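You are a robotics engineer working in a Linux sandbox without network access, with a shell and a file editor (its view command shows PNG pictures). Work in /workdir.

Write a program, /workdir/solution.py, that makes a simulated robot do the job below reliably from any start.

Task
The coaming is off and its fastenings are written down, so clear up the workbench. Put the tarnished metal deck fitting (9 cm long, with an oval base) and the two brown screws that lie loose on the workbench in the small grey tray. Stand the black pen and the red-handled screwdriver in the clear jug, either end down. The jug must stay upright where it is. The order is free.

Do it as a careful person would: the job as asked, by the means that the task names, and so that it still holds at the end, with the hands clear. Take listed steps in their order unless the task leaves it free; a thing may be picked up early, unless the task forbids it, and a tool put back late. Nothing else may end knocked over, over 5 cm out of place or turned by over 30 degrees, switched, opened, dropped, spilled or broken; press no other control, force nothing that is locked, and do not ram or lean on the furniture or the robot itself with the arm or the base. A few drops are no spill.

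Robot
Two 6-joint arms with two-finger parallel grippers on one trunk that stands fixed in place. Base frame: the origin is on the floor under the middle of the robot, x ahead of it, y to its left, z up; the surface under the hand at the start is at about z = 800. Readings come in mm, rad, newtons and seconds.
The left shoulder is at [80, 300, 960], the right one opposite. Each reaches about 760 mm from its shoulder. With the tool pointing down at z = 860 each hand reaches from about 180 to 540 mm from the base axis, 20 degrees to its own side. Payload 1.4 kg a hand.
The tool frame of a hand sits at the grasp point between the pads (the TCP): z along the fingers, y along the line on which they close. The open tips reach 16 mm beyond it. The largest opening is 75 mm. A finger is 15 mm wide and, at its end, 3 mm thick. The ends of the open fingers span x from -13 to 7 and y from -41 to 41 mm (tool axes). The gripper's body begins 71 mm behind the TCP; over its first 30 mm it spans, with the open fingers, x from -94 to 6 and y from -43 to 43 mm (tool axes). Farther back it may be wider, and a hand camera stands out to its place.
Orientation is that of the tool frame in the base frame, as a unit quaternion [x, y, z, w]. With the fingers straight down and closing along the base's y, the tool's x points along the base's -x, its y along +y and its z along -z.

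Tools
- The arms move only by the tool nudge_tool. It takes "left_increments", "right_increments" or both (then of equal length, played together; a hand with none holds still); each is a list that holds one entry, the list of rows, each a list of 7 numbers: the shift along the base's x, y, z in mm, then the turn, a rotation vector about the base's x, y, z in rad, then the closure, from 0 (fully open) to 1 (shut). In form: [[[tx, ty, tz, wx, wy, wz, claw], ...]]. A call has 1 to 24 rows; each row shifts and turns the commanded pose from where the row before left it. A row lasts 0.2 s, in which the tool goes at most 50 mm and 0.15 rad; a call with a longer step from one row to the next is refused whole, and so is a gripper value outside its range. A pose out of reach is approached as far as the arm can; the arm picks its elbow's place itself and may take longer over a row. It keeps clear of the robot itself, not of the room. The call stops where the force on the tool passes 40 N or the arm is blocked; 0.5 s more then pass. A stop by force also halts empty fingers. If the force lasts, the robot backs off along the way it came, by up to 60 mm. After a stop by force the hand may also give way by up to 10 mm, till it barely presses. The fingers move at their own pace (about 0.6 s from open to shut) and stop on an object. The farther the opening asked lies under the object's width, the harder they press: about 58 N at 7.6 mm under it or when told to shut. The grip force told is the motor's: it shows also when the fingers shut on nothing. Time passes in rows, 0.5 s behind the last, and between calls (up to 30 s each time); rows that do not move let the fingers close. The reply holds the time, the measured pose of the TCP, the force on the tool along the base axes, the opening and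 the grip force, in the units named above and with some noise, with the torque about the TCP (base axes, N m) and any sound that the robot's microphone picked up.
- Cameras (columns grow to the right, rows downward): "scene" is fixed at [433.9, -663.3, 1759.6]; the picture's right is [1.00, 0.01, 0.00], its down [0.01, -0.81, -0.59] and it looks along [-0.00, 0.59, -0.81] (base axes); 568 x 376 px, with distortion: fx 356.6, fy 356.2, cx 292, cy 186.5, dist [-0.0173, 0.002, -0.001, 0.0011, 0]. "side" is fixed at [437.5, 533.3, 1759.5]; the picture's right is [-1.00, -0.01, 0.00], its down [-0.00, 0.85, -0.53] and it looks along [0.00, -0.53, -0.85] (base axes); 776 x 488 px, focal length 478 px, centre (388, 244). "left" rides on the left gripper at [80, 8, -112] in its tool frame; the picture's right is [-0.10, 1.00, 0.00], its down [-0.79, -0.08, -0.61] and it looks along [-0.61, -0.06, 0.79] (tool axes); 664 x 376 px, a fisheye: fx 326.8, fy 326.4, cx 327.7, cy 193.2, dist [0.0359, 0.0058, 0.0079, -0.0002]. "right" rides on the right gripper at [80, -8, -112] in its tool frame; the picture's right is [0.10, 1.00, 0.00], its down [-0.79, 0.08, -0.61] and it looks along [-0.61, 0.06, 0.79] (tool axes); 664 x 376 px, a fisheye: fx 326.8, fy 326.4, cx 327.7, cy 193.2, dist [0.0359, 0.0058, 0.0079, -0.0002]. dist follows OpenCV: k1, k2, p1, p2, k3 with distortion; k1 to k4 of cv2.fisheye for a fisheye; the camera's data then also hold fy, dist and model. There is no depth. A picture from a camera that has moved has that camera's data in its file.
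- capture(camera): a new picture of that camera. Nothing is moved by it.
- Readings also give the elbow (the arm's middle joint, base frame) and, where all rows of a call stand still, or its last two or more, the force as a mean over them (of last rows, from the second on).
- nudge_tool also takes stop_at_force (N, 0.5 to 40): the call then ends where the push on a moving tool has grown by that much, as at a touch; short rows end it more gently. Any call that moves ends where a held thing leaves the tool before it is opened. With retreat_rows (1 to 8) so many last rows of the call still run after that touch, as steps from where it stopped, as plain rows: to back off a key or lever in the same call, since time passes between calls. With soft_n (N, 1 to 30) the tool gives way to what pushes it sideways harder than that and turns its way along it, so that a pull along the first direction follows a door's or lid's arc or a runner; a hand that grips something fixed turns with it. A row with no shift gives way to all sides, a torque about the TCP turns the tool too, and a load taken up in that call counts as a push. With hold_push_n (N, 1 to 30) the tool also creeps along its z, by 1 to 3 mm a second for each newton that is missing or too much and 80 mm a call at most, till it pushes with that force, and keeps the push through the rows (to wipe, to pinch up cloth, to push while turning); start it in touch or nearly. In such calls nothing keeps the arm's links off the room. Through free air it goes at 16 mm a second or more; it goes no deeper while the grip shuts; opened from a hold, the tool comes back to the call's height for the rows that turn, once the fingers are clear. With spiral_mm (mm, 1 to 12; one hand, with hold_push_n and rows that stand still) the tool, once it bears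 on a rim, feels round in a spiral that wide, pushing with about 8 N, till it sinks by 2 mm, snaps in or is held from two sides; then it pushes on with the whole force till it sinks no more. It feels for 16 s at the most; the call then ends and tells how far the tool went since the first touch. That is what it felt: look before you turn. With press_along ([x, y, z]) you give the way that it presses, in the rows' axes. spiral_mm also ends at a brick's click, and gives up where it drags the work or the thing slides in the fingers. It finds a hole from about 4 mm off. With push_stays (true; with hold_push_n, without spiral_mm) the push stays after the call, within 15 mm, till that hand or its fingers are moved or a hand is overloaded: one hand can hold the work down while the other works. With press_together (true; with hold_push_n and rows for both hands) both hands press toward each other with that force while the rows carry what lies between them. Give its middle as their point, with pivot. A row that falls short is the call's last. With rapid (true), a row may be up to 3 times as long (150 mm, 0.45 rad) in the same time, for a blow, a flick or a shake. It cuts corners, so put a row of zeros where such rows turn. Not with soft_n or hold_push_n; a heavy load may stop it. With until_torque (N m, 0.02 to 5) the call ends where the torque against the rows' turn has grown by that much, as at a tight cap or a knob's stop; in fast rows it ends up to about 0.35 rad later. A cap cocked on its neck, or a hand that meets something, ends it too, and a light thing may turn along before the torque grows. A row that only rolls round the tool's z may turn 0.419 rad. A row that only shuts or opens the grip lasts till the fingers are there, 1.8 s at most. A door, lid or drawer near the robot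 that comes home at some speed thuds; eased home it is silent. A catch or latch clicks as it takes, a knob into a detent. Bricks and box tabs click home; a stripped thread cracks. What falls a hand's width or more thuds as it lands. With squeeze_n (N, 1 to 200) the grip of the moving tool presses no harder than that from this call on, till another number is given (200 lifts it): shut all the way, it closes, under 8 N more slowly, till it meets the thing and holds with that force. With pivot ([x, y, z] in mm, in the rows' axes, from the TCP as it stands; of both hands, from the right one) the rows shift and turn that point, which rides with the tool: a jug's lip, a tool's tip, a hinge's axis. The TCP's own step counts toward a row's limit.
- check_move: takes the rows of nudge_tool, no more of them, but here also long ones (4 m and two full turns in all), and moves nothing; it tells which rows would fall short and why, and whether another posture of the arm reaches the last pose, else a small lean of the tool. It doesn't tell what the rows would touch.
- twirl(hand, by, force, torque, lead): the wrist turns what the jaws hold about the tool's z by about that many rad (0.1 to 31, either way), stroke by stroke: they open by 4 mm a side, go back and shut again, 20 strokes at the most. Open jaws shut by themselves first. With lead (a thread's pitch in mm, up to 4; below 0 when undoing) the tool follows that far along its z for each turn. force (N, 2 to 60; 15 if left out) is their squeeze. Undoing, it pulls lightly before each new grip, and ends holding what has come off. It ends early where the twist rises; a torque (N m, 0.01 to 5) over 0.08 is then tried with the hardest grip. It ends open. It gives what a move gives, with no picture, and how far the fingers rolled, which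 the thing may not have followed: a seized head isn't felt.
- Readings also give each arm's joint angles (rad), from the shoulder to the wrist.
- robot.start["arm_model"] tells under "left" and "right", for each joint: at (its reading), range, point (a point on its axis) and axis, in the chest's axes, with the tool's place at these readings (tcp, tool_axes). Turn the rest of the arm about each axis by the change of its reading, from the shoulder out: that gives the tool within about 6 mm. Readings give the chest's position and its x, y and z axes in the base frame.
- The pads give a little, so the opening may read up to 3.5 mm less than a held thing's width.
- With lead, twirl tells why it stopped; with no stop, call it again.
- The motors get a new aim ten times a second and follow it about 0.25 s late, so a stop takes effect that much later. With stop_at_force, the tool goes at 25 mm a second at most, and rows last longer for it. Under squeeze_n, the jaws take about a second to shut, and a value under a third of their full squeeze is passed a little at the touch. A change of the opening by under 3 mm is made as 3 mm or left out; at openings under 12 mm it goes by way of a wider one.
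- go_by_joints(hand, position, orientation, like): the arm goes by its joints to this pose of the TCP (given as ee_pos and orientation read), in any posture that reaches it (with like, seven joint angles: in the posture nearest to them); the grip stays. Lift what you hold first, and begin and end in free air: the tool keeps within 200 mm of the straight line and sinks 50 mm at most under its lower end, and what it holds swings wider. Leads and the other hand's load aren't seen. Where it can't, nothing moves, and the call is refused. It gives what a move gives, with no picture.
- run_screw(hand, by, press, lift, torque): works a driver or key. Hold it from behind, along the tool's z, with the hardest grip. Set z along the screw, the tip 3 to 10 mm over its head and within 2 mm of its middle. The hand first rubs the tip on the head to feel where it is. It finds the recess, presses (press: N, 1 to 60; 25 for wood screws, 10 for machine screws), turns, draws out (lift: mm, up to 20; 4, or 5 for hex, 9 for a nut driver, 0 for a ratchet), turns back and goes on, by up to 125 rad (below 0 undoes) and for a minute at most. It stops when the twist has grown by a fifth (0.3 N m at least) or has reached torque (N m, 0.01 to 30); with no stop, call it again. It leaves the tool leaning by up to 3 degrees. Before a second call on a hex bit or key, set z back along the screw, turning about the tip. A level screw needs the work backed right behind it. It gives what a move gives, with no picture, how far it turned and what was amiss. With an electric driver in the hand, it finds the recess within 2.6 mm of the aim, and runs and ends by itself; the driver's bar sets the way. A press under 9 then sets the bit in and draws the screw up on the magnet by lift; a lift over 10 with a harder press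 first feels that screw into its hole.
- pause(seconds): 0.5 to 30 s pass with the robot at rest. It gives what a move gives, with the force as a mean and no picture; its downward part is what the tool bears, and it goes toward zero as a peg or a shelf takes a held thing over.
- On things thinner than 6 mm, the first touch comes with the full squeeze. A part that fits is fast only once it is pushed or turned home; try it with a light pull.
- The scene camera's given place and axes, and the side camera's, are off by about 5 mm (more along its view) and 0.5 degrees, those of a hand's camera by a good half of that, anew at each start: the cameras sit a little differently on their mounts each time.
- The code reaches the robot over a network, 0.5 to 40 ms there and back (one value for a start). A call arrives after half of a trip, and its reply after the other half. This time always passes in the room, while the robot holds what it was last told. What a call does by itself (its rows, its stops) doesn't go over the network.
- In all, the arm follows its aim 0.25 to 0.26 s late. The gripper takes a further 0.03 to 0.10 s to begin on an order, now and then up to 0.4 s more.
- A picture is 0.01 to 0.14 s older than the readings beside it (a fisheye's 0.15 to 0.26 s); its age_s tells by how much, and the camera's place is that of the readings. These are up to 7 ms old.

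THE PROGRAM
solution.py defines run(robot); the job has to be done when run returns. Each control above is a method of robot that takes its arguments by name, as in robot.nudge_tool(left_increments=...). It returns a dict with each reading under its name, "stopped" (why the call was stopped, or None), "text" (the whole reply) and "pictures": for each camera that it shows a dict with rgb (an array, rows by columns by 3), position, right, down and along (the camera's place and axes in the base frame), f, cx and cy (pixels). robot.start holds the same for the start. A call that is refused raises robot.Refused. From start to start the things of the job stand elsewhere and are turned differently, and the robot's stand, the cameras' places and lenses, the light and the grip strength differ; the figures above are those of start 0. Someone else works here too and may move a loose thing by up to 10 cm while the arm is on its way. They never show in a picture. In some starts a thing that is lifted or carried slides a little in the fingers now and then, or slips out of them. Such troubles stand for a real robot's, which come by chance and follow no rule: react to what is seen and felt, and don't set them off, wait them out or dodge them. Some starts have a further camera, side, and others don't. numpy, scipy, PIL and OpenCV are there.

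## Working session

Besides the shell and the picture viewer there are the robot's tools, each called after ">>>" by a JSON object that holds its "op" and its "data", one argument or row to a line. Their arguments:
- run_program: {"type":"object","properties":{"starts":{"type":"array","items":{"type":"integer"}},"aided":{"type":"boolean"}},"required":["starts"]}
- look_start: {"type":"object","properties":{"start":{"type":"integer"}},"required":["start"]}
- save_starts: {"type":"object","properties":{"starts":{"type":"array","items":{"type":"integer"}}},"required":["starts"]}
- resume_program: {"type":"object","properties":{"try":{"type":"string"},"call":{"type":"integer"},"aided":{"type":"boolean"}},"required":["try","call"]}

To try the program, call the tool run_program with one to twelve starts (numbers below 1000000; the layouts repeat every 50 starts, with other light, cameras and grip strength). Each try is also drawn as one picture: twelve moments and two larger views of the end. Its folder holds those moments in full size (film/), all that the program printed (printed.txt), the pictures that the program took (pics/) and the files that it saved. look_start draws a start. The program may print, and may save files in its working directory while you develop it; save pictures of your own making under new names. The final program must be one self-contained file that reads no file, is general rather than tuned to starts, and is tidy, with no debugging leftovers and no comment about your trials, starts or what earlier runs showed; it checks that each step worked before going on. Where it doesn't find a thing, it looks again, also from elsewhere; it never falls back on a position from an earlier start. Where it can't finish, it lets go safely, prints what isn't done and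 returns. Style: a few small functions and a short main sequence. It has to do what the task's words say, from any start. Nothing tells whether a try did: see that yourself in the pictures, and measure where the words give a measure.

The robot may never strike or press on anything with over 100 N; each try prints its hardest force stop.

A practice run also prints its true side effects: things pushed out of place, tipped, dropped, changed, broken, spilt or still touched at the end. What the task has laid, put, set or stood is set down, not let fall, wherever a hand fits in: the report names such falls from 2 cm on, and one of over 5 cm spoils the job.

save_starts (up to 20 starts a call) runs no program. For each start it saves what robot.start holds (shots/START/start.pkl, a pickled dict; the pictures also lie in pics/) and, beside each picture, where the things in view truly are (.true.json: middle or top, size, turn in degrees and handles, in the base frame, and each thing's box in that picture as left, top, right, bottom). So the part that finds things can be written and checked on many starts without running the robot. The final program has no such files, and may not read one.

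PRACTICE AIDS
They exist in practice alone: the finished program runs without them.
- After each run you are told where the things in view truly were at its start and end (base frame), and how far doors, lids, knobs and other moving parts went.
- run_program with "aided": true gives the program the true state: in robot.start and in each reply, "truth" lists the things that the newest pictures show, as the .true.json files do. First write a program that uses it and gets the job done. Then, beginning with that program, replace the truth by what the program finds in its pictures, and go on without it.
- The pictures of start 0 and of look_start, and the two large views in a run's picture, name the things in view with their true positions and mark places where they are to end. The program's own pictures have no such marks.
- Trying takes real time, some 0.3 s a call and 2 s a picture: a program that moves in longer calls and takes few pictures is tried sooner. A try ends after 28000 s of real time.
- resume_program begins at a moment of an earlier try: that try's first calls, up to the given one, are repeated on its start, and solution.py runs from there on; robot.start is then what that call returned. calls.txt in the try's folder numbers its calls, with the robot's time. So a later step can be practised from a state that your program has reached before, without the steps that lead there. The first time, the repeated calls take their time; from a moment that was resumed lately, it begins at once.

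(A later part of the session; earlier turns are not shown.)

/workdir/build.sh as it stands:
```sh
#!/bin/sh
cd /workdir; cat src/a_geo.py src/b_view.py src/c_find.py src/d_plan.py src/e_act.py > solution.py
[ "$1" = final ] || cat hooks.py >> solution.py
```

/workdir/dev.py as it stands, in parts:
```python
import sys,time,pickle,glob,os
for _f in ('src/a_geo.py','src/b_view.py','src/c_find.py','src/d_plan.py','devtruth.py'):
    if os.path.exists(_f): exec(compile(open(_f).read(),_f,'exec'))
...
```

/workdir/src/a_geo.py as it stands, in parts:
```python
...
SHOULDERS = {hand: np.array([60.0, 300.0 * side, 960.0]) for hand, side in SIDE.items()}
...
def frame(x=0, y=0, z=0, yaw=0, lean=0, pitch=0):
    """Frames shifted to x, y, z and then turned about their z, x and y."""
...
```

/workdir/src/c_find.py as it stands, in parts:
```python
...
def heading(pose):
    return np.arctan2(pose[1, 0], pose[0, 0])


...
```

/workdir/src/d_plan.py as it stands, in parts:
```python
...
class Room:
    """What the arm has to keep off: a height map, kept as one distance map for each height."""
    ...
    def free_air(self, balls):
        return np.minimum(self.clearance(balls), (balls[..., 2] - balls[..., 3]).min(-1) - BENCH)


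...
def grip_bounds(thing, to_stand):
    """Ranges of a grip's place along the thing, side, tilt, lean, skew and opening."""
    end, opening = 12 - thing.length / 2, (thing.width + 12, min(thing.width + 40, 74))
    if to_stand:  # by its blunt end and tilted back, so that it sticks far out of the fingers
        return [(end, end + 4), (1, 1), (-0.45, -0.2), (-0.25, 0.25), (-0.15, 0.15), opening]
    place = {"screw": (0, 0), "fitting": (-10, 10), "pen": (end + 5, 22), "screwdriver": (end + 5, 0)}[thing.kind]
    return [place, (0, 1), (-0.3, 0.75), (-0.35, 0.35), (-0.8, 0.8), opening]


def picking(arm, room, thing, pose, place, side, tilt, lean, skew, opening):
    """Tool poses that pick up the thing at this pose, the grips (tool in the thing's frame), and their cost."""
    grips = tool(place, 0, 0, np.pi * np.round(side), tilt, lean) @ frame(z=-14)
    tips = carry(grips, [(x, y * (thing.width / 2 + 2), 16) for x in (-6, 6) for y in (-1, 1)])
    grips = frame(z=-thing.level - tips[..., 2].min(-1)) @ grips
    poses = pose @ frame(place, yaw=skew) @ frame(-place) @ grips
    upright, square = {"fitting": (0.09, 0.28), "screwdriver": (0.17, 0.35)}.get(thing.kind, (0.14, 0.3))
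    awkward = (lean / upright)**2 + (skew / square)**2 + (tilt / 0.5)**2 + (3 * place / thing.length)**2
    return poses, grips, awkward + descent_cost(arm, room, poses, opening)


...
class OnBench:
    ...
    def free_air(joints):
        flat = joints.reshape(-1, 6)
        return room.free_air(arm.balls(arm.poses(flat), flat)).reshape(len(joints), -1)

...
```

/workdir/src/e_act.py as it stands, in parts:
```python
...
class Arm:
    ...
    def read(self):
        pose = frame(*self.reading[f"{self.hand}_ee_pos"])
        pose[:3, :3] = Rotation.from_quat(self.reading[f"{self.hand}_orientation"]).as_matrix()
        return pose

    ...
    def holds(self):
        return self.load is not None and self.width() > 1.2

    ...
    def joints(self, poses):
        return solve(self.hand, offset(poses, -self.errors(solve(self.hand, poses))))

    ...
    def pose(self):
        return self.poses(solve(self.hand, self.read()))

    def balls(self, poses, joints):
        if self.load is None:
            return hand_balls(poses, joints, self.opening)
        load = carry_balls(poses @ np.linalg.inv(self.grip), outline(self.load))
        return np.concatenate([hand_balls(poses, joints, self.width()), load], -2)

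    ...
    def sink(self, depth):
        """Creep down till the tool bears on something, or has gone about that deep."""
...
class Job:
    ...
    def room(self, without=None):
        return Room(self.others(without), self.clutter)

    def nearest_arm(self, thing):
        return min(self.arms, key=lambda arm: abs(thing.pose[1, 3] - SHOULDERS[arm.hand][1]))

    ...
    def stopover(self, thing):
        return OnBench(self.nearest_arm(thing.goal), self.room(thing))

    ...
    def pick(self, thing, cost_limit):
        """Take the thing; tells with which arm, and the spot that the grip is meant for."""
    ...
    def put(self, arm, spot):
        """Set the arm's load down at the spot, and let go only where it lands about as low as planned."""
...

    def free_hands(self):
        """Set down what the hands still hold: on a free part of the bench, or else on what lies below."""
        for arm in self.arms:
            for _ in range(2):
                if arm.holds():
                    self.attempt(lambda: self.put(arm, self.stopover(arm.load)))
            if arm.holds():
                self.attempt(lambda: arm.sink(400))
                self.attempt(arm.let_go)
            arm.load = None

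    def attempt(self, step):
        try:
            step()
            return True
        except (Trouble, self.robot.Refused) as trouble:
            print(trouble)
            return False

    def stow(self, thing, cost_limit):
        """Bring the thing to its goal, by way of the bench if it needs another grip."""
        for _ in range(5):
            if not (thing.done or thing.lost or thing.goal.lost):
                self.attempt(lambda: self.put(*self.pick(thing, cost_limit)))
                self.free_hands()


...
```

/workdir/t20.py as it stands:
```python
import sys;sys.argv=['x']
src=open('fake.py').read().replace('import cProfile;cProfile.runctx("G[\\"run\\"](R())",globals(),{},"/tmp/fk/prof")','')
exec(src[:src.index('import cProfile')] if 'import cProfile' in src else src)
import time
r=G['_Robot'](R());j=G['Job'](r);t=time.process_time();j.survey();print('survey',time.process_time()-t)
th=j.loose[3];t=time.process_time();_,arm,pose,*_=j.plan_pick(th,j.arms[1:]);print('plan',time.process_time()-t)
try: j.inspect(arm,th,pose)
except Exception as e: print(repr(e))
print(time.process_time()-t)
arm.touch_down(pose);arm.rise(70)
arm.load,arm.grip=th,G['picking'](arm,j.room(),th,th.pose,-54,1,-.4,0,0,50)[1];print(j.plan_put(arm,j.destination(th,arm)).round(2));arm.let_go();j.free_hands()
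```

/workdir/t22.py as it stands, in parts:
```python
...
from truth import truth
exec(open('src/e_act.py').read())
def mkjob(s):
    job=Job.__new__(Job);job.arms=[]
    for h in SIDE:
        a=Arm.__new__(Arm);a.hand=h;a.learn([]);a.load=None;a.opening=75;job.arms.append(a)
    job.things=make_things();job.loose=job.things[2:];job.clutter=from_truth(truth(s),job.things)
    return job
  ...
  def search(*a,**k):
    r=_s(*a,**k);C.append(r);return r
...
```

>>> {"op": "resume_program", "data": {
  "try": "031_start204",
  "call": 108,
  "aided": true
}}

```text
start 204: the program ran to its end; ended at 1288 s after 556 calls; force stops 1, the hardest at 40 N; side effects: none; picture: runs/033_start204/film.png
truly, at the start (base frame, mm): red screwdriver middle [433.0, -294.0, 813.0], turned -149.0 degrees; measuring jug middle [645.0, -50.0, 872.0], turned 0.0 degrees; black pen middle [704.0, -274.0, 806.0], turned 54.0 degrees; old bronze screw middle [429.0, 89.0, 805.0], turned -80.0 degrees; screw tray middle [552.0, 194.0, 816.0], turned 94.0 degrees; old bronze screw middle [434.0, 291.0, 805.0], turned 173.0 degrees; fairlead middle [704.0, 210.0, 820.0], turned -131.0 degrees; spare pack release button middle [573.0, -390.0, 825.0], slid to -0.0 (shut 0.0, open 4.0); battery pack middle [630.0, -390.0, 822.0], turned 180.0 degrees; wooden wedge middle [670.0, 340.0, 809.0], turned -180.0 degrees; wooden wedge middle [670.0, 386.0, 809.0], turned -180.0 degrees; wooden wedge middle [670.0, 432.0, 809.0], turned -180.0 degrees; battery charger middle [660.0, -535.0, 824.0], turned 90.0 degrees; aft toe rail middle [788.0, 293.0, 819.0], turned 90.0 degrees; forward toe rail middle [788.0, -352.0, 819.0], turned 90.0 degrees; battery charger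 cord middle [658.0, -657.0, 811.0]
truly, at the end (base frame, mm): red screwdriver middle [656.0, -53.0, 868.0], turned 168.0 degrees; measuring jug middle [646.0, -49.0, 872.0], turned 0.0 degrees; black pen middle [734.0, -310.0, 807.0], turned 61.0 degrees; screw tray middle [545.0, 192.0, 816.0], turned 93.0 degrees; fairlead middle [550.0, 195.0, 829.0], turned 103.0 degrees; spare pack release button middle [573.0, -390.0, 825.0], slid to -0.0 (shut 0.0, open 4.0); battery pack middle [630.0, -391.0, 822.0], turned 179.0 degrees; wooden wedge middle [670.0, 432.0, 809.0], turned -180.0 degrees; wooden wedge middle [670.0, 393.0, 809.0], turned 177.0 degrees; battery charger middle [660.0, -535.0, 824.0], turned 90.0 degrees; wooden wedge middle [670.0, 340.0, 809.0], turned -180.0 degrees
truly, parts that move: spare pack release button slides from 0 (shut) to 4 (open) mm: -0 at the start, -0 to -0 on the way, -0 at the end; sheet winch turns from 0 (shut) to 360 (open) degrees: 0 at the start, 0 to 0 on the way, 0 at the end
the right arm falls short
the screw isn't where it was
the screw isn't where it was
stopped in row 1 (right hand): the force on the tool passed its limit at 40 N (the readings are from after the stop); the commanded pose is now the measured one
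the pen isn't in the fingers
the pen isn't in the fingers
the pen isn't in the fingers
the pen isn't in the fingers
the screw isn't where it was
the screw isn't where it was
the pen isn't in the fingers
the pen isn't in the fingers
the pen isn't in the fingers
the pen isn't in the fingers
there is no good grip on the pen
the screw isn't in the fingers
the screw isn't in the fingers
the screw isn't where it was
the screw isn't where it was
there is no good grip on the pen
there is no good grip on the pen
there is no good grip on the pen
there is no good grip on the pen
there is no good grip on the pen
the screw isn't where it was
the screw isn't where it was
there is no good grip on the pen
there is no good grip on the pen
there is no good grip on the pen
there is no good grip on the pen
the pen isn't where it was
not done: the screw isn't known to be in the tray
not done: the screw isn't known to be in the tray
not done: the pen isn't known to be in the jug
```

```bash
cd /workdir; grep -vE "find (screw|tray|jug|screwdriver|fitting) " runs/033_start204/events.txt | sed -n '8,175p' | cut -c1-150
```

```text
 216.8 TROUBLE follow the right arm falls short
 256.3 find pen v2 1.01 (702,-274|-125) off(-2,0,1) z806 
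 256.3 plan_pick screw left (604,167,818|h-78 t23 l10) open 34 InTray [1206.8, 1216.1]
 294.3 TROUBLE inspect the screw isn't where it was
 294.3 plan_pick screw left (599,226,818|h-85 t16 l10) open 48 InTray [1205.9, 1214.9]
 312.7 TROUBLE inspect the screw isn't where it was
 312.7 plan_pick fitting left (630,213,817|h24 t33 l1) open 74 InTray [17.8, 27.0]
 322.6 plan_pick fitting left (631,224,823|h35 t16 l-20) open 74 OnBench [1126.1, 58.4]
 336.1   touch high 6.9 miss [ 1.6 -2. ] [-0.3 -0.7  0.1] Fz 5.0 w 74.7
 337.4   grip 40 -> w 39.7 f 0
 340.5   resink z 823.4
 341.8   grip 0 -> w 11.8 f 58
 344.5   LAG [ -6.   2. -33.] [0. 3. 0.]
 344.5   rose w 11.5 z 874
 344.5 plan_put OnBench (468,452,823|h74 t16 l-20) 14.2 clear 75
 353.7   touch high 20.8 miss [2.4 1.7] [ 0.1 -0.6 -0. ] Fz 3.8 w 11.2
 353.7    MOVED old bronze screw [525. 228. 808.] by 5
 353.7    MOVED screw tray [544. 191. 816.] by 7
 353.7    MOVED old bronze screw [537. 213. 807.] by 5
 353.7    MOVED fairlead [482. 445. 820.] by 275
 353.7   landed fitting true-est [ 8. -4. -4.] z 820.0 tilt 2
 356.0   grip 25 -> w 25.4 f 0
 357.7   rose w 25.4 z 923
 357.7   after []
 357.7 plan_pick fitting left (473,452,817|h75 t6 l2) open 74 InTray [4.8, 28.2]
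 363.0 plan_pick fitting left (477,431,817|h66 t10 l0) open 73 InTray [4.8, 28.2]
 375.6   touch high -0.8 miss [-0.1  0. ] [ 0.1 -0.1  0.1] Fz 5.1 w 74.7
 376.9   grip 40 -> w 40.0 f 3
 378.5   resink z 815.8
 379.8   grip 0 -> w 29.4 f 58
 381.5   rose w 29.4 z 872
 381.5 plan_put InTray (550,208,820|h-85 t10 l3) 4.5 clear 8
 388.8    MOVED fairlead [603. 265. 994.] by 184
 388.8   held v22 fitting w 29.1 true centre in planned frame [ 3.  3. 17.]
 388.8 plan_put InTray (543,207,820|h-83 t10 l3) 3.9 clear 9
 398.3   touch high 8.3 miss [1.6 0.2] [-0.2 -0.2  0. ] Fz 3.4 w 29.1
 398.3    MOVED fairlead [550. 196. 833.] by 82
 398.3   landed fitting true-est [ 3. -2. 19.] z 833.0 tilt 5
 400.5   grip 43 -> w 43.1 f 0
 403.5   rose w 43.1 z 910
 403.5    MOVED fairlead [550. 195. 829.] by 4
 403.5   after []
 403.5 plan_pick pen right (681,-291,818|h23 t33 l-16) open 51 OnBench [8135.7, 30.6]
 414.9 find pen v23 1.45 (702,-274|-125) off(-2,0,1) z806 reg 0.6deg 2.2mm
 414.9 plan_pick pen right (683,-289,818|h22 t35 l-14) open 52 OnBench [8129.4, 31.0]
 426.2   touch high 4.3 miss [ 1.  -0.2] [ 0.   0.2 -0.4] Fz 5.0 w 51.5
 427.6   grip 17 -> w 16.7 f 1
 429.1   resink z 818.9
 429.8 STOPPED stopped in row 1 (right hand): the force on the tool passed its limit at 40 N (the readings are from after the stop); the commanded pos
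 429.8 TROUBLE set_fingers stopped in row 1 (right hand): the force on the tool passed its limit at 40 N (the readings are from after the stop); the c
 429.8 plan_pick pen right (706,-256,818|h25 t40 l-15) open 50 OnBench [8131.4, 29.9]
 429.8   route free 1 (1,69)
 436.6    MOVED black pen [ 715. -282.  806.] by 14
 436.6 find pen v24 1.36 (696,-296|-144) off(-19,-14,-1) z806 reg 0.4deg 1.4mm
 440.5 find pen v25 1.33 (713,-283|36) off(-2,-1,179) z806 reg 0.2deg 1.1mm
 444.5 find pen v26 1.34 (714,-282|38) off(-1,0,-179) z806 reg 0.3deg 1.5mm
 444.5 plan_pick pen right (697,-288,818|h14 t39 l-13) open 52 OnBench [3037.9, 24.9]
 457.1   touch high 3.2 miss [2.6 0. ] [-0.1 -0.4  0. ] Fz 6.2 w 51.8
 458.4   grip 17 -> w 17.1 f 1
 459.9   resink z 816.9
 461.2   grip 0 -> w 0.0 f 45
 463.9   LAG [ -5.  -1. -32.] [-0.  2. -0.]
 463.9   rose w 0.0 z 870
 463.9 TROUBLE pick the pen isn't in the fingers
 463.9 plan_pick pen right (686,-297,818|h18 t35 l-13) open 44 OnBench [3040.0, 25.8]
 469.4    MOVED black pen [ 720. -288.  806.] by 8
 469.4 find pen v27 1.26 (718,-288|44) off(-2,0,179) z806 reg 0.2deg 1.1mm
 469.4 plan_pick pen right (695,-300,818|h13 t38 l-17) open 49 OnBench [2511.1, 30.5]
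 480.2   touch high 4.4 miss [ 1.8 -0.3] [-0.1 -0.3 -0.5] Fz 5.1 w 48.7
 481.6   grip 17 -> w 16.7 f 0
 483.1   resink z 818.5
 484.2   grip 0 -> w 0.0 f 44
 486.9   LAG [ -5.  -1. -34.] [-0.  3. -0.]
 486.9   rose w 0.0 z 869
 486.9 TROUBLE pick the pen isn't in the fingers
 486.9 plan_pick pen right (705,-290,818|h13 t40 l-17) open 52 OnBench [2515.1, 28.9]
 492.2    MOVED black pen [ 722. -292.  807.] by 5
 492.2 find pen v28 1.22 (720,-291|46) off(-2,1,180) z807 reg 0.2deg 1.5mm
 492.2 plan_pick pen right (699,-301,818|h12 t39 l-18) open 52 OnBench [2397.6, 30.6]
 504.1   touch high 5.1 miss [ 1.4 -1. ] [-0.1 -0.6 -0.4] Fz 5.4 w 51.8
 505.4   grip 17 -> w 17.1 f 2
 506.9   resink z 818.4
 508.2   grip 0 -> w 0.0 f 44
 510.7   rose w 0.0 z 874
 510.7 TROUBLE pick the pen isn't in the fingers
 510.7 plan_pick pen right (699,-302,818|h12 t39 l-16) open 46 OnBench [2396.5, 32.1]
 515.6    MOVED black pen [ 724. -297.  807.] by 5
 515.6 find pen v29 1.10 (721,-296|49) off(-3,1,-180) z807 reg 0.2deg 0.8mm
 515.6 plan_pick pen right (708,-299,818|h10 t41 l-15) open 52 OnBench [1224.1, 34.1]
 528.3   touch high 4.2 miss [ 3.3 -1.3] [ 0.  -1.2 -0.1] Fz 4.8 w 51.8
 529.6   grip 17 -> w 17.1 f 0
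 531.1   resink z 819.8
 532.4   grip 0 -> w 0.0 f 44
 535.0   LAG [ -6.   1. -33.] [-0.  3.  0.]
 535.0   rose w 0.0 z 871
 535.0 TROUBLE pick the pen isn't in the fingers
 535.0 plan_pick screwdriver right (479,-259,820|h41 t-13 l-12) open 64 InJug [15.1, 16.2]
 542.0    MOVED black pen [ 727. -300.  807.] by 4
 542.0 plan_pick screwdriver right (481,-262,820|h38 t-11 l-13) open 64 InJug [15.5, 16.2]
 551.4   touch high 3.1 miss [ 0.6 -0.4] [-0.1 -0.6 -0.2] Fz 4.9 w 63.5
 552.7   grip 31 -> w 30.7 f 0
 554.2   resink z 818.7
 555.5   grip 0 -> w 27.6 f 58
 557.3   rose w 27.6 z 882
 557.3 plan_put InJug (657,-56,929|h-12 t66 l1) 11.0 clear 6
 562.4    MOVED red screwdriver [ 490. -160.  923.] by 182
 562.4   held v31 screwdriver w 26.4 true centre in planned frame [ 2. -2.  0.]
 562.4   sag 1 score [-1.7, -1.5]
 562.4 plan_put InJug (658,-55,929|h-11 t67 l-0) 10.2 clear 6
 568.6    MOVED red screwdriver [ 590.  -47. 1048.] by 196
 568.6   hover est-plan -10 true foot over rim 35.0 true-est [-2.  1. -3.]
 577.2   touch high -0.9 miss [4.1 1.3] [ 0.5 -1.5  0. ] Fz 3.5 w 26.0
 577.2    MOVED red screwdriver [656. -52. 869.] by 191
 577.2   landed screwdriver true-est [-3.  1. -1.] z 869.0 tilt 78
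 579.5   grip 40 -> w 40.0 f 0
 581.6   rose w 40.0 z 1029
 581.6   after [('driver', 76, 868.0)]
 620.3 find pen v32 0.76 (726,-294|53) off(-1,6,-179) z807 
 620.3 plan_pick screw left (594,236,818|h-76 t18 l8) open 42 InTray [1210.0, 1215.5]
 665.8 TROUBLE inspect the screw isn't where it was
 665.8 plan_pick screw left (596,207,818|h-87 t16 l10) open 36 InTray [1209.7, 1215.0]
 677.8 TROUBLE inspect the screw isn't where it was
 677.8 plan_pick pen right (702,-312,818|h7 t40 l-16) open 52 OnBench [1560.4, 35.9]
 691.8 find pen v50 1.10 (724,-298|52) off(-3,2,180) z807 reg 0.2deg 0.2mm
 691.8 plan_pick pen right (703,-310,818|h7 t41 l-16) open 52 OnBench [1539.6, 35.4]
 704.5   touch high 4.2 miss [ 3.6 -0.8] [-0.2 -0.3 -0.3] Fz 5.3 w 51.8
 705.9   grip 17 -> w 18.3 f 8
 707.4   resink z 819.6
 708.7   grip 0 -> w 0.0 f 43
 711.5   rose w 0.0 z 874
 711.5 TROUBLE pick the pen isn't in the fingers
 711.5 plan_pick pen right (704,-310,818|h7 t40 l-15) open 52 OnBench [1536.8, 35.6]
 717.1 find pen v51 1.02 (723,-300|53) off(-4,0,-179) z807 reg 0.3deg 0.2mm
 717.1 plan_pick pen right (702,-314,818|h7 t41 l-16) open 51 OnBench [1559.3, 36.7]
 728.0   touch high 4.1 miss [2.3 0.1] [ 0.2 -0.  -0.3] Fz 5.7 w 50.8
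 729.4   grip 17 -> w 17.1 f 1
 730.9   resink z 820.1
 732.2   grip 0 -> w 0.0 f 44
 735.0   LAG [ -5.  -0. -34.] [-0.  2.  0.]
 735.0   rose w 0.0 z 870
 735.0 TROUBLE pick the pen isn't in the fingers
 735.0 plan_pick pen right (703,-312,818|h7 t41 l-16) open 52 OnBench [1559.1, 36.0]
 741.7 find pen v52 1.06 (728,-296|53) off(0,5,179) z807 reg 0.2deg 1.6mm
 741.7 plan_pick pen right (708,-308,818|h7 t41 l-17) open 52 OnBench [1561.9, 37.1]
 755.2   touch high 4.6 miss [ 4.9 -0.2] [-0.3 -1.2 -0.4] Fz 5.8 w 51.5
 756.5   grip 17 -> w 17.4 f 6
 758.0   resink z 819.6
 759.4   grip 0 -> w 0.0 f 40
 762.1   LAG [ -5.  -0. -36.] [ 0.  3. -0.]
 762.1   rose w 0.0 z 868
 762.1 TROUBLE pick the pen isn't in the fingers
 762.1 plan_pick pen right (702,-316,818|h7 t39 l-20) open 52 OnBench [1565.0, 38.1]
 767.7    MOVED black pen [ 729. -305.  807.] by 5
 767.7 find pen v53 1.00 (729,-300|56) off(0,5,-178) z807 reg 0.2deg 0.5mm
 767.7 plan_pick pen right (722,-294,818|h10 t43 l-19) open 51 OnBench [1569.7, 43.8]
 780.2   touch high 5.0 miss [2.7 0.8] [ 0.1 -1.1 -0.3] Fz 6.6 w 51.8
 781.6   grip 17 -> w 17.1 f 1
 783.1   resink z 819.3
 784.4   grip 0 -> w 0.0 f 44
 786.9   rose w 0.0 z 876
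 786.9 TROUBLE pick the pen isn't in the fingers
 786.9 plan_pick pen right (693,-338,818|h10 t36 l-19) open 47 OnBench [1565.8, 1233.0]
 792.5    MOVED black pen [ 734. -310.  807.] by 7
 792.5 find pen v54 0.87 (735,-300|64) off(1,10,-177) z807 reg 0.1deg 0.5mm
 792.5 plan_pick pen right (705,-346,818|h38 t34 l-20) open 49 OnBench [3734.2, 1843.7]
 792.5 TROUBLE pick there is no good grip on the pen
 836.2 find pen v55 0.64 (730,-304|66) off(-4,6,-175) z807 
 836.2 plan_pick screw left (595,224,818|h83 t6 l-10) open 48 InTray [1211.2, 1215.2]
```

```bash
cd /workdir; export OMP_NUM_THREADS=1 OPENBLAS_NUM_THREADS=1; cat > t89.py <<'EOF'
exec(open('t80.py').read().split("for k in")[0])
for k in ('pen','screw','screwdriver','fitting'):
    R=[(abs(r[4])+np.degrees(np.arctan(abs(np.tan(np.radians(r[3]))*np.sin(np.radians(r[5]))))),r) for r in rows if r[0]==k]
    R.sort(key=lambda a:-a[0]);print(k)
    for a,r in R[:24 if k=='pen' else 7]: print('  a%.0f'%a,'%s place %.0f t%.0f l%.0f skew %.0f w %.1f %.1f %s %s x%.0f'%r[1:])
exec(open('t22.py').read().split("if __name__")[0])
far={}
for s in range(40):
    job=mkjob(s)
    for th in job.loose:
        d=th.pose[:2,3]-SHOULDERS[job.nearest_arm(th).hand][:2]
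        far.setdefault(th.kind,[]).append((round(np.hypot(*d)),round(abs((np.degrees(heading(th.pose)-np.arctan2(d[1],d[0]))+90)%180-90)),s))
for k in far: print(k,sorted(far[k],reverse=True)[:10])
EOF
python3 t89.py
```

```text
pen
  a52 033_start204 place -5 t43 l-19 skew -44 w 0.0 0.0 False OnBench x722
  a49 033_start204 place 17 t41 l-17 skew -47 w 0.0 0.0 False OnBench x708
  a48 033_start204 place 26 t41 l-16 skew -45 w 0.0 0.0 False OnBench x702
  a48 033_start204 place 23 t41 l-16 skew -45 w 0.0 0.0 False OnBench x703
  a44 033_start204 place 12 t41 l-15 skew -39 w 0.0 0.0 False OnBench x708
  a42 033_start204 place 22 t39 l-18 skew -34 w 0.0 0.0 False OnBench x699
  a39 033_start204 place 26 t38 l-17 skew -32 w 0.0 0.0 False OnBench x695
  a35 031_start204 place 39 t33 l-19 skew -27 w 0.0 0.0 False OnBench x683
  a34 024_start54 place 43 t29 l-20 skew -26 w 0.0 0.0 False OnBench x671
  a33 024_start54 place 26 t37 l-15 skew -25 w 11.6 8.5 False OnBench x691
  a32 026_start104 place 38 t29 l-20 skew -22 w 9.5 9.5 False OnBench x675
  a31 033_start204 place 18 t39 l-13 skew -23 w 0.0 0.0 False OnBench x697
  a29 031_start204 place 42 t27 l-20 skew -19 w 0.0 0.0 False OnBench x673
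  a27 031_start204 place 43 t30 l-19 skew -14 w 0.0 0.0 False OnBench x678
  a25 031_start204 place 52 t27 l-20 skew 9 w 9.6 9.6 True OnBench x678
  a24 022_start28 place 10 t35 l-11 skew -20 w 9.8 9.8 False OnBench x630
  a20 030_start428 place 36 t23 l-19 skew -3 w 10.4 10.4 False OnBench x627
  a19 026_start105 place -6 t31 l14 skew 8 w 10.4 10.4 False OnBench x638
  a19 024_start78 place -4 t33 l-18 skew -1 w 9.9 9.9 False OnBench x633
  a18 031_start204 place -29 t38 l-13 skew -7 w 10.2 0.0 True OnBench x688
  a17 030_start377 place -34 t30 l10 skew 13 w 9.7 9.7 False OnBench x598
  a16 024_start51 place -54 t-11 l14 skew -8 w 12.6 12.6 False InJug x471
  a15 022_start1 place -54 t-11 l14 skew -7 w 10.1 10.1 False InJug x472
  a15 023_start30 place 3 t22 l-12 skew 7 w 9.9 9.9 False OnBench x609
screw
  a18 028_start130 place 12 t34 l-6 skew 18 w 3.6 3.6 False InTray x638
  a15 024_start80 place 17 t35 l-3 skew 18 w 3.4 3.4 False InTray x635
  a15 031_start152 place -5 t28 l-10 skew 9 w 3.6 3.6 False InTray x481
  a14 023_start30 place 12 t35 l-2 skew 18 w 3.7 3.7 False InTray x637
  a13 023_start32 place 10 t29 l-9 skew 8 w 3.4 3.4 False InTray x314
  a13 026_start100 place -3 t21 l-8 skew 13 w 3.5 3.5 False InTray x360
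  a13 022_start2 place -2 t21 l-11 skew 5 w 3.6 3.6 False InTray x484
screwdriver
  a17 031_start258 place -61 t-20 l-14 skew 8 w 26.5 26.5 False InJug x429
  a17 021_start16 place -60 t-19 l14 skew -8 w 0.0 0.0 False InJug x428
  a17 028_start108 place -59 t-20 l-14 skew 7 w 26.8 26.3 False InJug x429
  a16 022_start27 place -58 t-21 l-13 skew 9 w 26.6 26.6 False InJug x431
  a16 030_start227 place -60 t-21 l-12 skew 10 w 26.4 26.4 False InJug x429
  a16 024_start66 place -58 t-19 l13 skew -8 w 26.6 26.6 False InJug x426
  a15 030_start377 place -59 t-21 l-12 skew 9 w 26.3 26.3 False InJug x432
fitting
  a37 024_start70 place -14 t43 l-15 skew 26 w 34.4 34.0 False InTray x675
  a35 022_start29 place -16 t40 l-11 skew -32 w 28.2 28.2 False InTray x607
  a34 026_start129 place -16 t42 l-11 skew -28 w 28.6 28.6 False InTray x607
  a33 026_start110 place 20 t35 l12 skew 33 w 12.2 12.2 False InTray x660
  a32 021_start17 place -15 t43 l-8 skew -29 w 11.8 11.8 False InTray x634
  a29 031_start229 place -19 t40 l-12 skew -22 w 29.2 29.0 False InTray x603
  a28 028_start117 place -22 t42 l-11 skew -20 w 11.8 11.8 False InTray x630
screw [(627, 21, 30), (519, 40, 17), (508, 47, 5), (496, 12, 23), (496, 0, 19), (491, 28, 2), (487, 63, 3), (484, 15, 29), (483, 68, 20), (478, 77, 30)]
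fitting [(666, 55, 6), (650, 57, 4), (637, 47, 24), (631, 64, 8), (629, 54, 5), (623, 61, 17), (619, 60, 2), (619, 5, 23), (616, 12, 3), (611, 50, 34)]
pen [(645, 52, 4), (615, 45, 5), (598, 63, 28), (577, 20, 35), (575, 19, 23), (571, 26, 3), (565, 39, 34), (563, 39, 16), (559, 51, 24), (558, 13, 9)]
screwdriver [(512, 24, 18), (485, 28, 20), (483, 50, 29), (451, 78, 5), (443, 84, 9), (416, 73, 26), (410, 77, 0), (408, 68, 27), (390, 88, 25), (390, 82, 8)]
```

```bash
cd /workdir; export OMP_NUM_THREADS=1 OPENBLAS_NUM_THREADS=1; cat > t90.py <<'EOF'
exec(open('t22.py').read().split("if __name__")[0])
job=mkjob(4);arm=job.arms[1];room=Room([]);th=job.loose[3]
def alpha(tilt,lean,skew): return np.abs(lean)+np.arctan(np.abs(np.tan(tilt)*np.sin(skew)))
for name,b in (('now',[(-49,35),(0,1),(-.3,.75),(-.35,.35),(-.8,.8),(24,52)]),('tip',[(-56,56),(0,1),(-.3,.75),(-.35,.35),(-.8,.8),(24,52)]),('tilt',[(-56,56),(0,1),(-.6,1.0),(-.35,.35),(-1.2,1.2),(24,52)])):
  print(name)
  for r in (570,600,630,660):
    line='%d:'%r
    for ang in (30,45,60,75,90):
        pose=frame(60+r,-300,805.5,np.radians(ang+180))
        def cost(*v):
            P,g,c=picking(arm,room,th,pose,*v)
            return np.degrees(alpha(*v[2:5]))+np.where(c>900,c,0)
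        v,c=search(cost,b,20,200);line+=' | %d: a%.0f p%.0f s%d t%.0f l%.0f k%.0f'%(ang,c,v[0],round(v[1]),*np.degrees(v[2:5]))
    print(line)
EOF
python3 t90.py
```

```text
now
570: | 30: a0 p35 s1 t22 l0 k-0 | 45: a0 p35 s1 t24 l0 k-0 | 60: a0 p33 s1 t37 l0 k0 | 75: a6 p31 s0 t-17 l-0 k-19 | 90: a10 p-49 s0 t-17 l1 k-29
600: | 30: a0 p27 s1 t29 l-0 k-0 | 45: a0 p35 s1 t34 l-0 k0 | 60: a4 p35 s1 t43 l-4 k0 | 75: a14 p27 s0 t-17 l8 k-19 | 90: a18 p-25 s0 t-9 l14 k-28
630: | 30: a0 p28 s1 t39 l0 k-0 | 45: a0 p35 s1 t43 l-0 k0 | 60: a12 p35 s1 t43 l-12 k-0 | 75: a21 p32 s0 t-17 l15 k-20 | 90: a26 p-19 s0 t-12 l20 k-30
660: | 30: a0 p31 s1 t43 l0 k0 | 45: a9 p35 s1 t43 l-9 k-0 | 60: a19 p34 s1 t43 l-19 k-0 | 75: a36 p35 s1 t43 l-20 k-18 | 90: a47 p35 s0 t43 l20 k33
tip
570: | 30: a0 p56 s1 t16 l0 k-0 | 45: a0 p53 s1 t33 l0 k0 | 60: a0 p56 s1 t34 l0 k0 | 75: a6 p56 s0 t-14 l0 k-23 | 90: a10 p-55 s0 t-17 l1 k-28
600: | 30: a0 p56 s1 t23 l0 k0 | 45: a0 p51 s1 t31 l-0 k0 | 60: a3 p56 s1 t43 l-3 k-0 | 75: a13 p56 s0 t-17 l6 k-23 | 90: a18 p12 s1 t-4 l-16 k29
630: | 30: a0 p44 s1 t37 l-0 k0 | 45: a0 p56 s1 t40 l0 k0 | 60: a10 p56 s1 t43 l-10 k0 | 75: a24 p56 s1 t-5 l-20 k40 | 90: a26 p13 s0 t-11 l20 k-33
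660: | 30: a0 p56 s1 t38 l0 k0 | 45: a6 p56 s1 t43 l-6 k-0 | 60: a18 p56 s1 t43 l-18 k-0 | 75: a36 p56 s1 t43 l-20 k-18 | 90: a47 p-56 s1 t43 l-20 k-32
tilt
570: | 30: a0 p56 s1 t15 l0 k0 | 45: a0 p55 s1 t20 l-0 k-0 | 60: a0 p56 s0 t-14 l0 k-0 | 75: a6 p55 s0 t-13 l1 k-23 | 90: a11 p-18 s0 t-1 l11 k-26
600: | 30: a0 p56 s1 t23 l0 k0 | 45: a0 p56 s1 t32 l-0 k0 | 60: a1 p56 s0 t-31 l1 k-0 | 75: a13 p53 s0 t-20 l5 k-22 | 90: a18 p-56 s0 t-18 l9 k-28
630: | 30: a0 p52 s1 t32 l0 k-0 | 45: a0 p56 s1 t40 l-0 k-0 | 60: a10 p56 s1 t44 l-10 k0 | 75: a21 p54 s0 t-18 l14 k-21 | 90: a34 p-56 s1 t37 l-20 k-18
660: | 30: a0 p56 s1 t40 l0 k0 | 45: a5 p56 s1 t45 l-4 k-0 | 60: a17 p56 s1 t44 l-17 k-0 | 75: a37 p52 s1 t44 l-20 k-18 | 90: a47 p56 s0 t45 l4 k69
```

```bash
cd /workdir; export OMP_NUM_THREADS=1 OPENBLAS_NUM_THREADS=1; python3 - <<'EOF'
def sub(p,a,b):
    s=open(p).read();assert s.count(a)==1,(p,a,s.count(a));open(p,'w').write(s.replace(a,b))
sub('src/d_plan.py','"pen": (end + 5, 22)','"pen": (end + 5, 42)')
sub('src/d_plan.py','''    upright, square = {"fitting": (0.09, 0.28), "screwdriver": (0.17, 0.35)}.get(thing.kind, (0.14, 0.3))
    awkward = (lean / upright)**2 + (skew / square)**2 + (tilt / 0.5)**2 + (3 * place / thing.length)**2
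''','''    upright, square = {"fitting": (0.09, 0.28), "screwdriver": (0.17, 0.35)}.get(thing.kind, (0.13, 0.3))
    overhang = np.abs(lean) + (thing.kind != "fitting") * np.abs(np.tan(tilt) * np.sin(skew))  # rides over round things
    awkward = (overhang / upright)**2 + (skew / square)**2 + (tilt / 0.5)**2 + (3 * place / thing.length)**2
''')
sub('src/e_act.py','''    def free_hands(self):
        """Set down what the hands still hold: on a free part of the bench, or else on what lies below."""
        for arm in self.arms:
            for _ in range(2):
                if arm.holds():
                    self.attempt(lambda: self.put(arm, self.stopover(arm.load)))
            if arm.holds():
                self.attempt(lambda: arm.sink(400))
                self.attempt(arm.let_go)
            arm.load = None
''','''    def free_hand(self, arm):
        """Raise the hand clear and set down what it holds: on a free part of the bench, or else on what lies below."""
        for _ in range(2):
            if self.room().free_air(arm.balls(arm.pose(), arm.joints(arm.pose()))) < 10:
                self.attempt(arm.rise)
        for _ in range(2):
            if arm.holds():
                self.attempt(lambda: self.put(arm, self.stopover(arm.load)))
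        if arm.holds():
            self.attempt(lambda: arm.sink(400))
            self.attempt(arm.let_go)
        arm.load = None
''')
sub('src/e_act.py','''            if not (thing.done or thing.lost or thing.goal.lost):
                self.attempt(lambda: self.put(*self.pick(thing, cost_limit)))
                self.free_hands()
''','''            if thing.done or thing.lost or thing.goal.lost:
                return
            if not self.attempt(lambda: self.put(*self.pick(thing, cost_limit))):
                for arm in self.arms:
                    self.free_hand(arm)
''')
EOF
sed -i 's/j.free_hands()/j.free_hand(arm)/' t20.py
cat > t90.py <<'EOF'
exec(open('t22.py').read().split("if __name__")[0])
job=mkjob(4);arm=job.arms[1];room=Room([])
def alpha(tilt,lean,skew): return np.abs(lean)+np.arctan(np.abs(np.tan(tilt)*np.sin(skew)))
for th in (job.loose[3],job.loose[0]):
  print(th.kind)
  for r in (540,570,600,630,645,660):
    line='%d:'%r
    for ang in (30,45,60,75,90):
        pose=frame(60+r,-300,800+th.level,np.radians(ang+180))
        v,c=search(lambda *v: picking(arm,room,th,pose,*v)[2],grip_bounds(th,False));line+=' | %d: c%.0f a%.0f p%.0f t%.0f l%.0f k%.0f'%(ang,c,np.degrees(alpha(*v[2:5])),v[0],*np.degrees(v[2:5]))
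    print(line)
EOF
python3 t90.py
```

```text
pen
540: | 30: c1 a1 p10 t20 l-1 k-0 | 45: c1 a1 p9 t22 l-1 k-0 | 60: c1 a3 p17 t-17 l1 k6 | 75: c1 a6 p0 t-14 l5 k-3 | 90: c2 a10 p5 t-0 l-10 k8
570: | 30: c1 a1 p12 t27 l-1 k-0 | 45: c1 a2 p15 t30 l-2 k-0 | 60: c2 a5 p15 t36 l-5 k-0 | 75: c3 a12 p7 t-16 l10 k-6 | 90: c5 a16 p4 t-0 l-16 k11
600: | 30: c2 a1 p14 t34 l-1 k-0 | 45: c2 a2 p16 t39 l-2 k-0 | 60: c4 a9 p26 t40 l-9 k-0 | 75: c7 a18 p14 t-17 l16 k-8 | 90: c10 a21 p-11 t-5 l20 k-17
630: | 30: c2 a2 p21 t39 l-2 k-0 | 45: c3 a6 p39 t40 l-6 k-0 | 60: c7 a15 p42 t40 l-15 k-0 | 75: c13 a24 p32 t-17 l20 k-12 | 90: c20 a28 p9 t-17 l-20 k26
645: | 30: c3 a3 p35 t40 l-3 k-0 | 45: c5 a10 p42 t40 l-10 k0 | 60: c9 a19 p42 t40 l-19 k-0 | 75: c20 a26 p42 t-17 l20 k-18 | 90: c43 a42 p-44 t40 l-20 k-29
660: | 30: c4 a6 p42 t40 l-6 k-0 | 45: c7 a14 p42 t40 l-14 k-0 | 60: c14 a23 p42 t40 l-20 k-4 | 75: c37 a39 p42 t41 l-20 k-23 | 90: c62 a48 p41 t42 l20 k37
screw
540: | 30: c1 a0 p0 t22 l-0 k-0 | 45: c1 a2 p0 t24 l-2 k-0 | 60: c1 a3 p0 t27 l-3 k-0 | 75: c1 a6 p0 t-14 l5 k-3 | 90: c2 a10 p0 t-0 l-10 k8
570: | 30: c1 a1 p0 t29 l-1 k-0 | 45: c1 a2 p0 t32 l-2 k-0 | 60: c2 a5 p0 t37 l-5 k0 | 75: c3 a12 p0 t-17 l10 k-6 | 90: c5 a16 p0 t-0 l16 k-11
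600: | 30: c2 a1 p0 t37 l-1 k-0 | 45: c2 a4 p0 t40 l-4 k-0 | 60: c4 a11 p0 t40 l-11 k0 | 75: c7 a18 p0 t-17 l16 k-6 | 90: c10 a21 p0 t-4 l20 k-18
630: | 30: c3 a7 p0 t40 l-7 k0 | 45: c5 a13 p0 t40 l-13 k-0 | 60: c8 a19 p0 t40 l-19 k-0 | 75: c18 a28 p0 t40 l-20 k-10 | 90: c20 a28 p0 t-17 l20 k-27
645: | 30: c6 a13 p0 t41 l-13 k-0 | 45: c8 a17 p0 t40 l-17 k0 | 60: c13 a23 p0 t41 l-20 k-3 | 75: c27 a34 p0 t40 l-20 k-17 | 90: c46 a44 p0 t40 l20 k32
660: | 30: c10 a19 p0 t41 l-19 k0 | 45: c12 a20 p0 t41 l-20 k-0 | 60: c24 a29 p0 t42 l-20 k-11 | 75: c42 a40 p0 t42 l-20 k-24 | 90: c65 a50 p0 t41 l-20 k-40
```

```bash
cd /workdir; export OMP_NUM_THREADS=1 OPENBLAS_NUM_THREADS=1; ./build.sh; python3 t20.py 2>&1 | tail -4; rm -f events.txt moves.txt log.pkl
```

```text
[[-5.0000e-01 -1.3000e-01  8.5000e-01  6.3012e+02]
 [-3.0000e-02  9.9000e-01  1.4000e-01 -2.6470e+01]
 [-8.6000e-01  4.0000e-02 -5.0000e-01  9.3179e+02]
 [ 0.0000e+00  0.0000e+00  0.0000e+00  1.0000e+00]]
```

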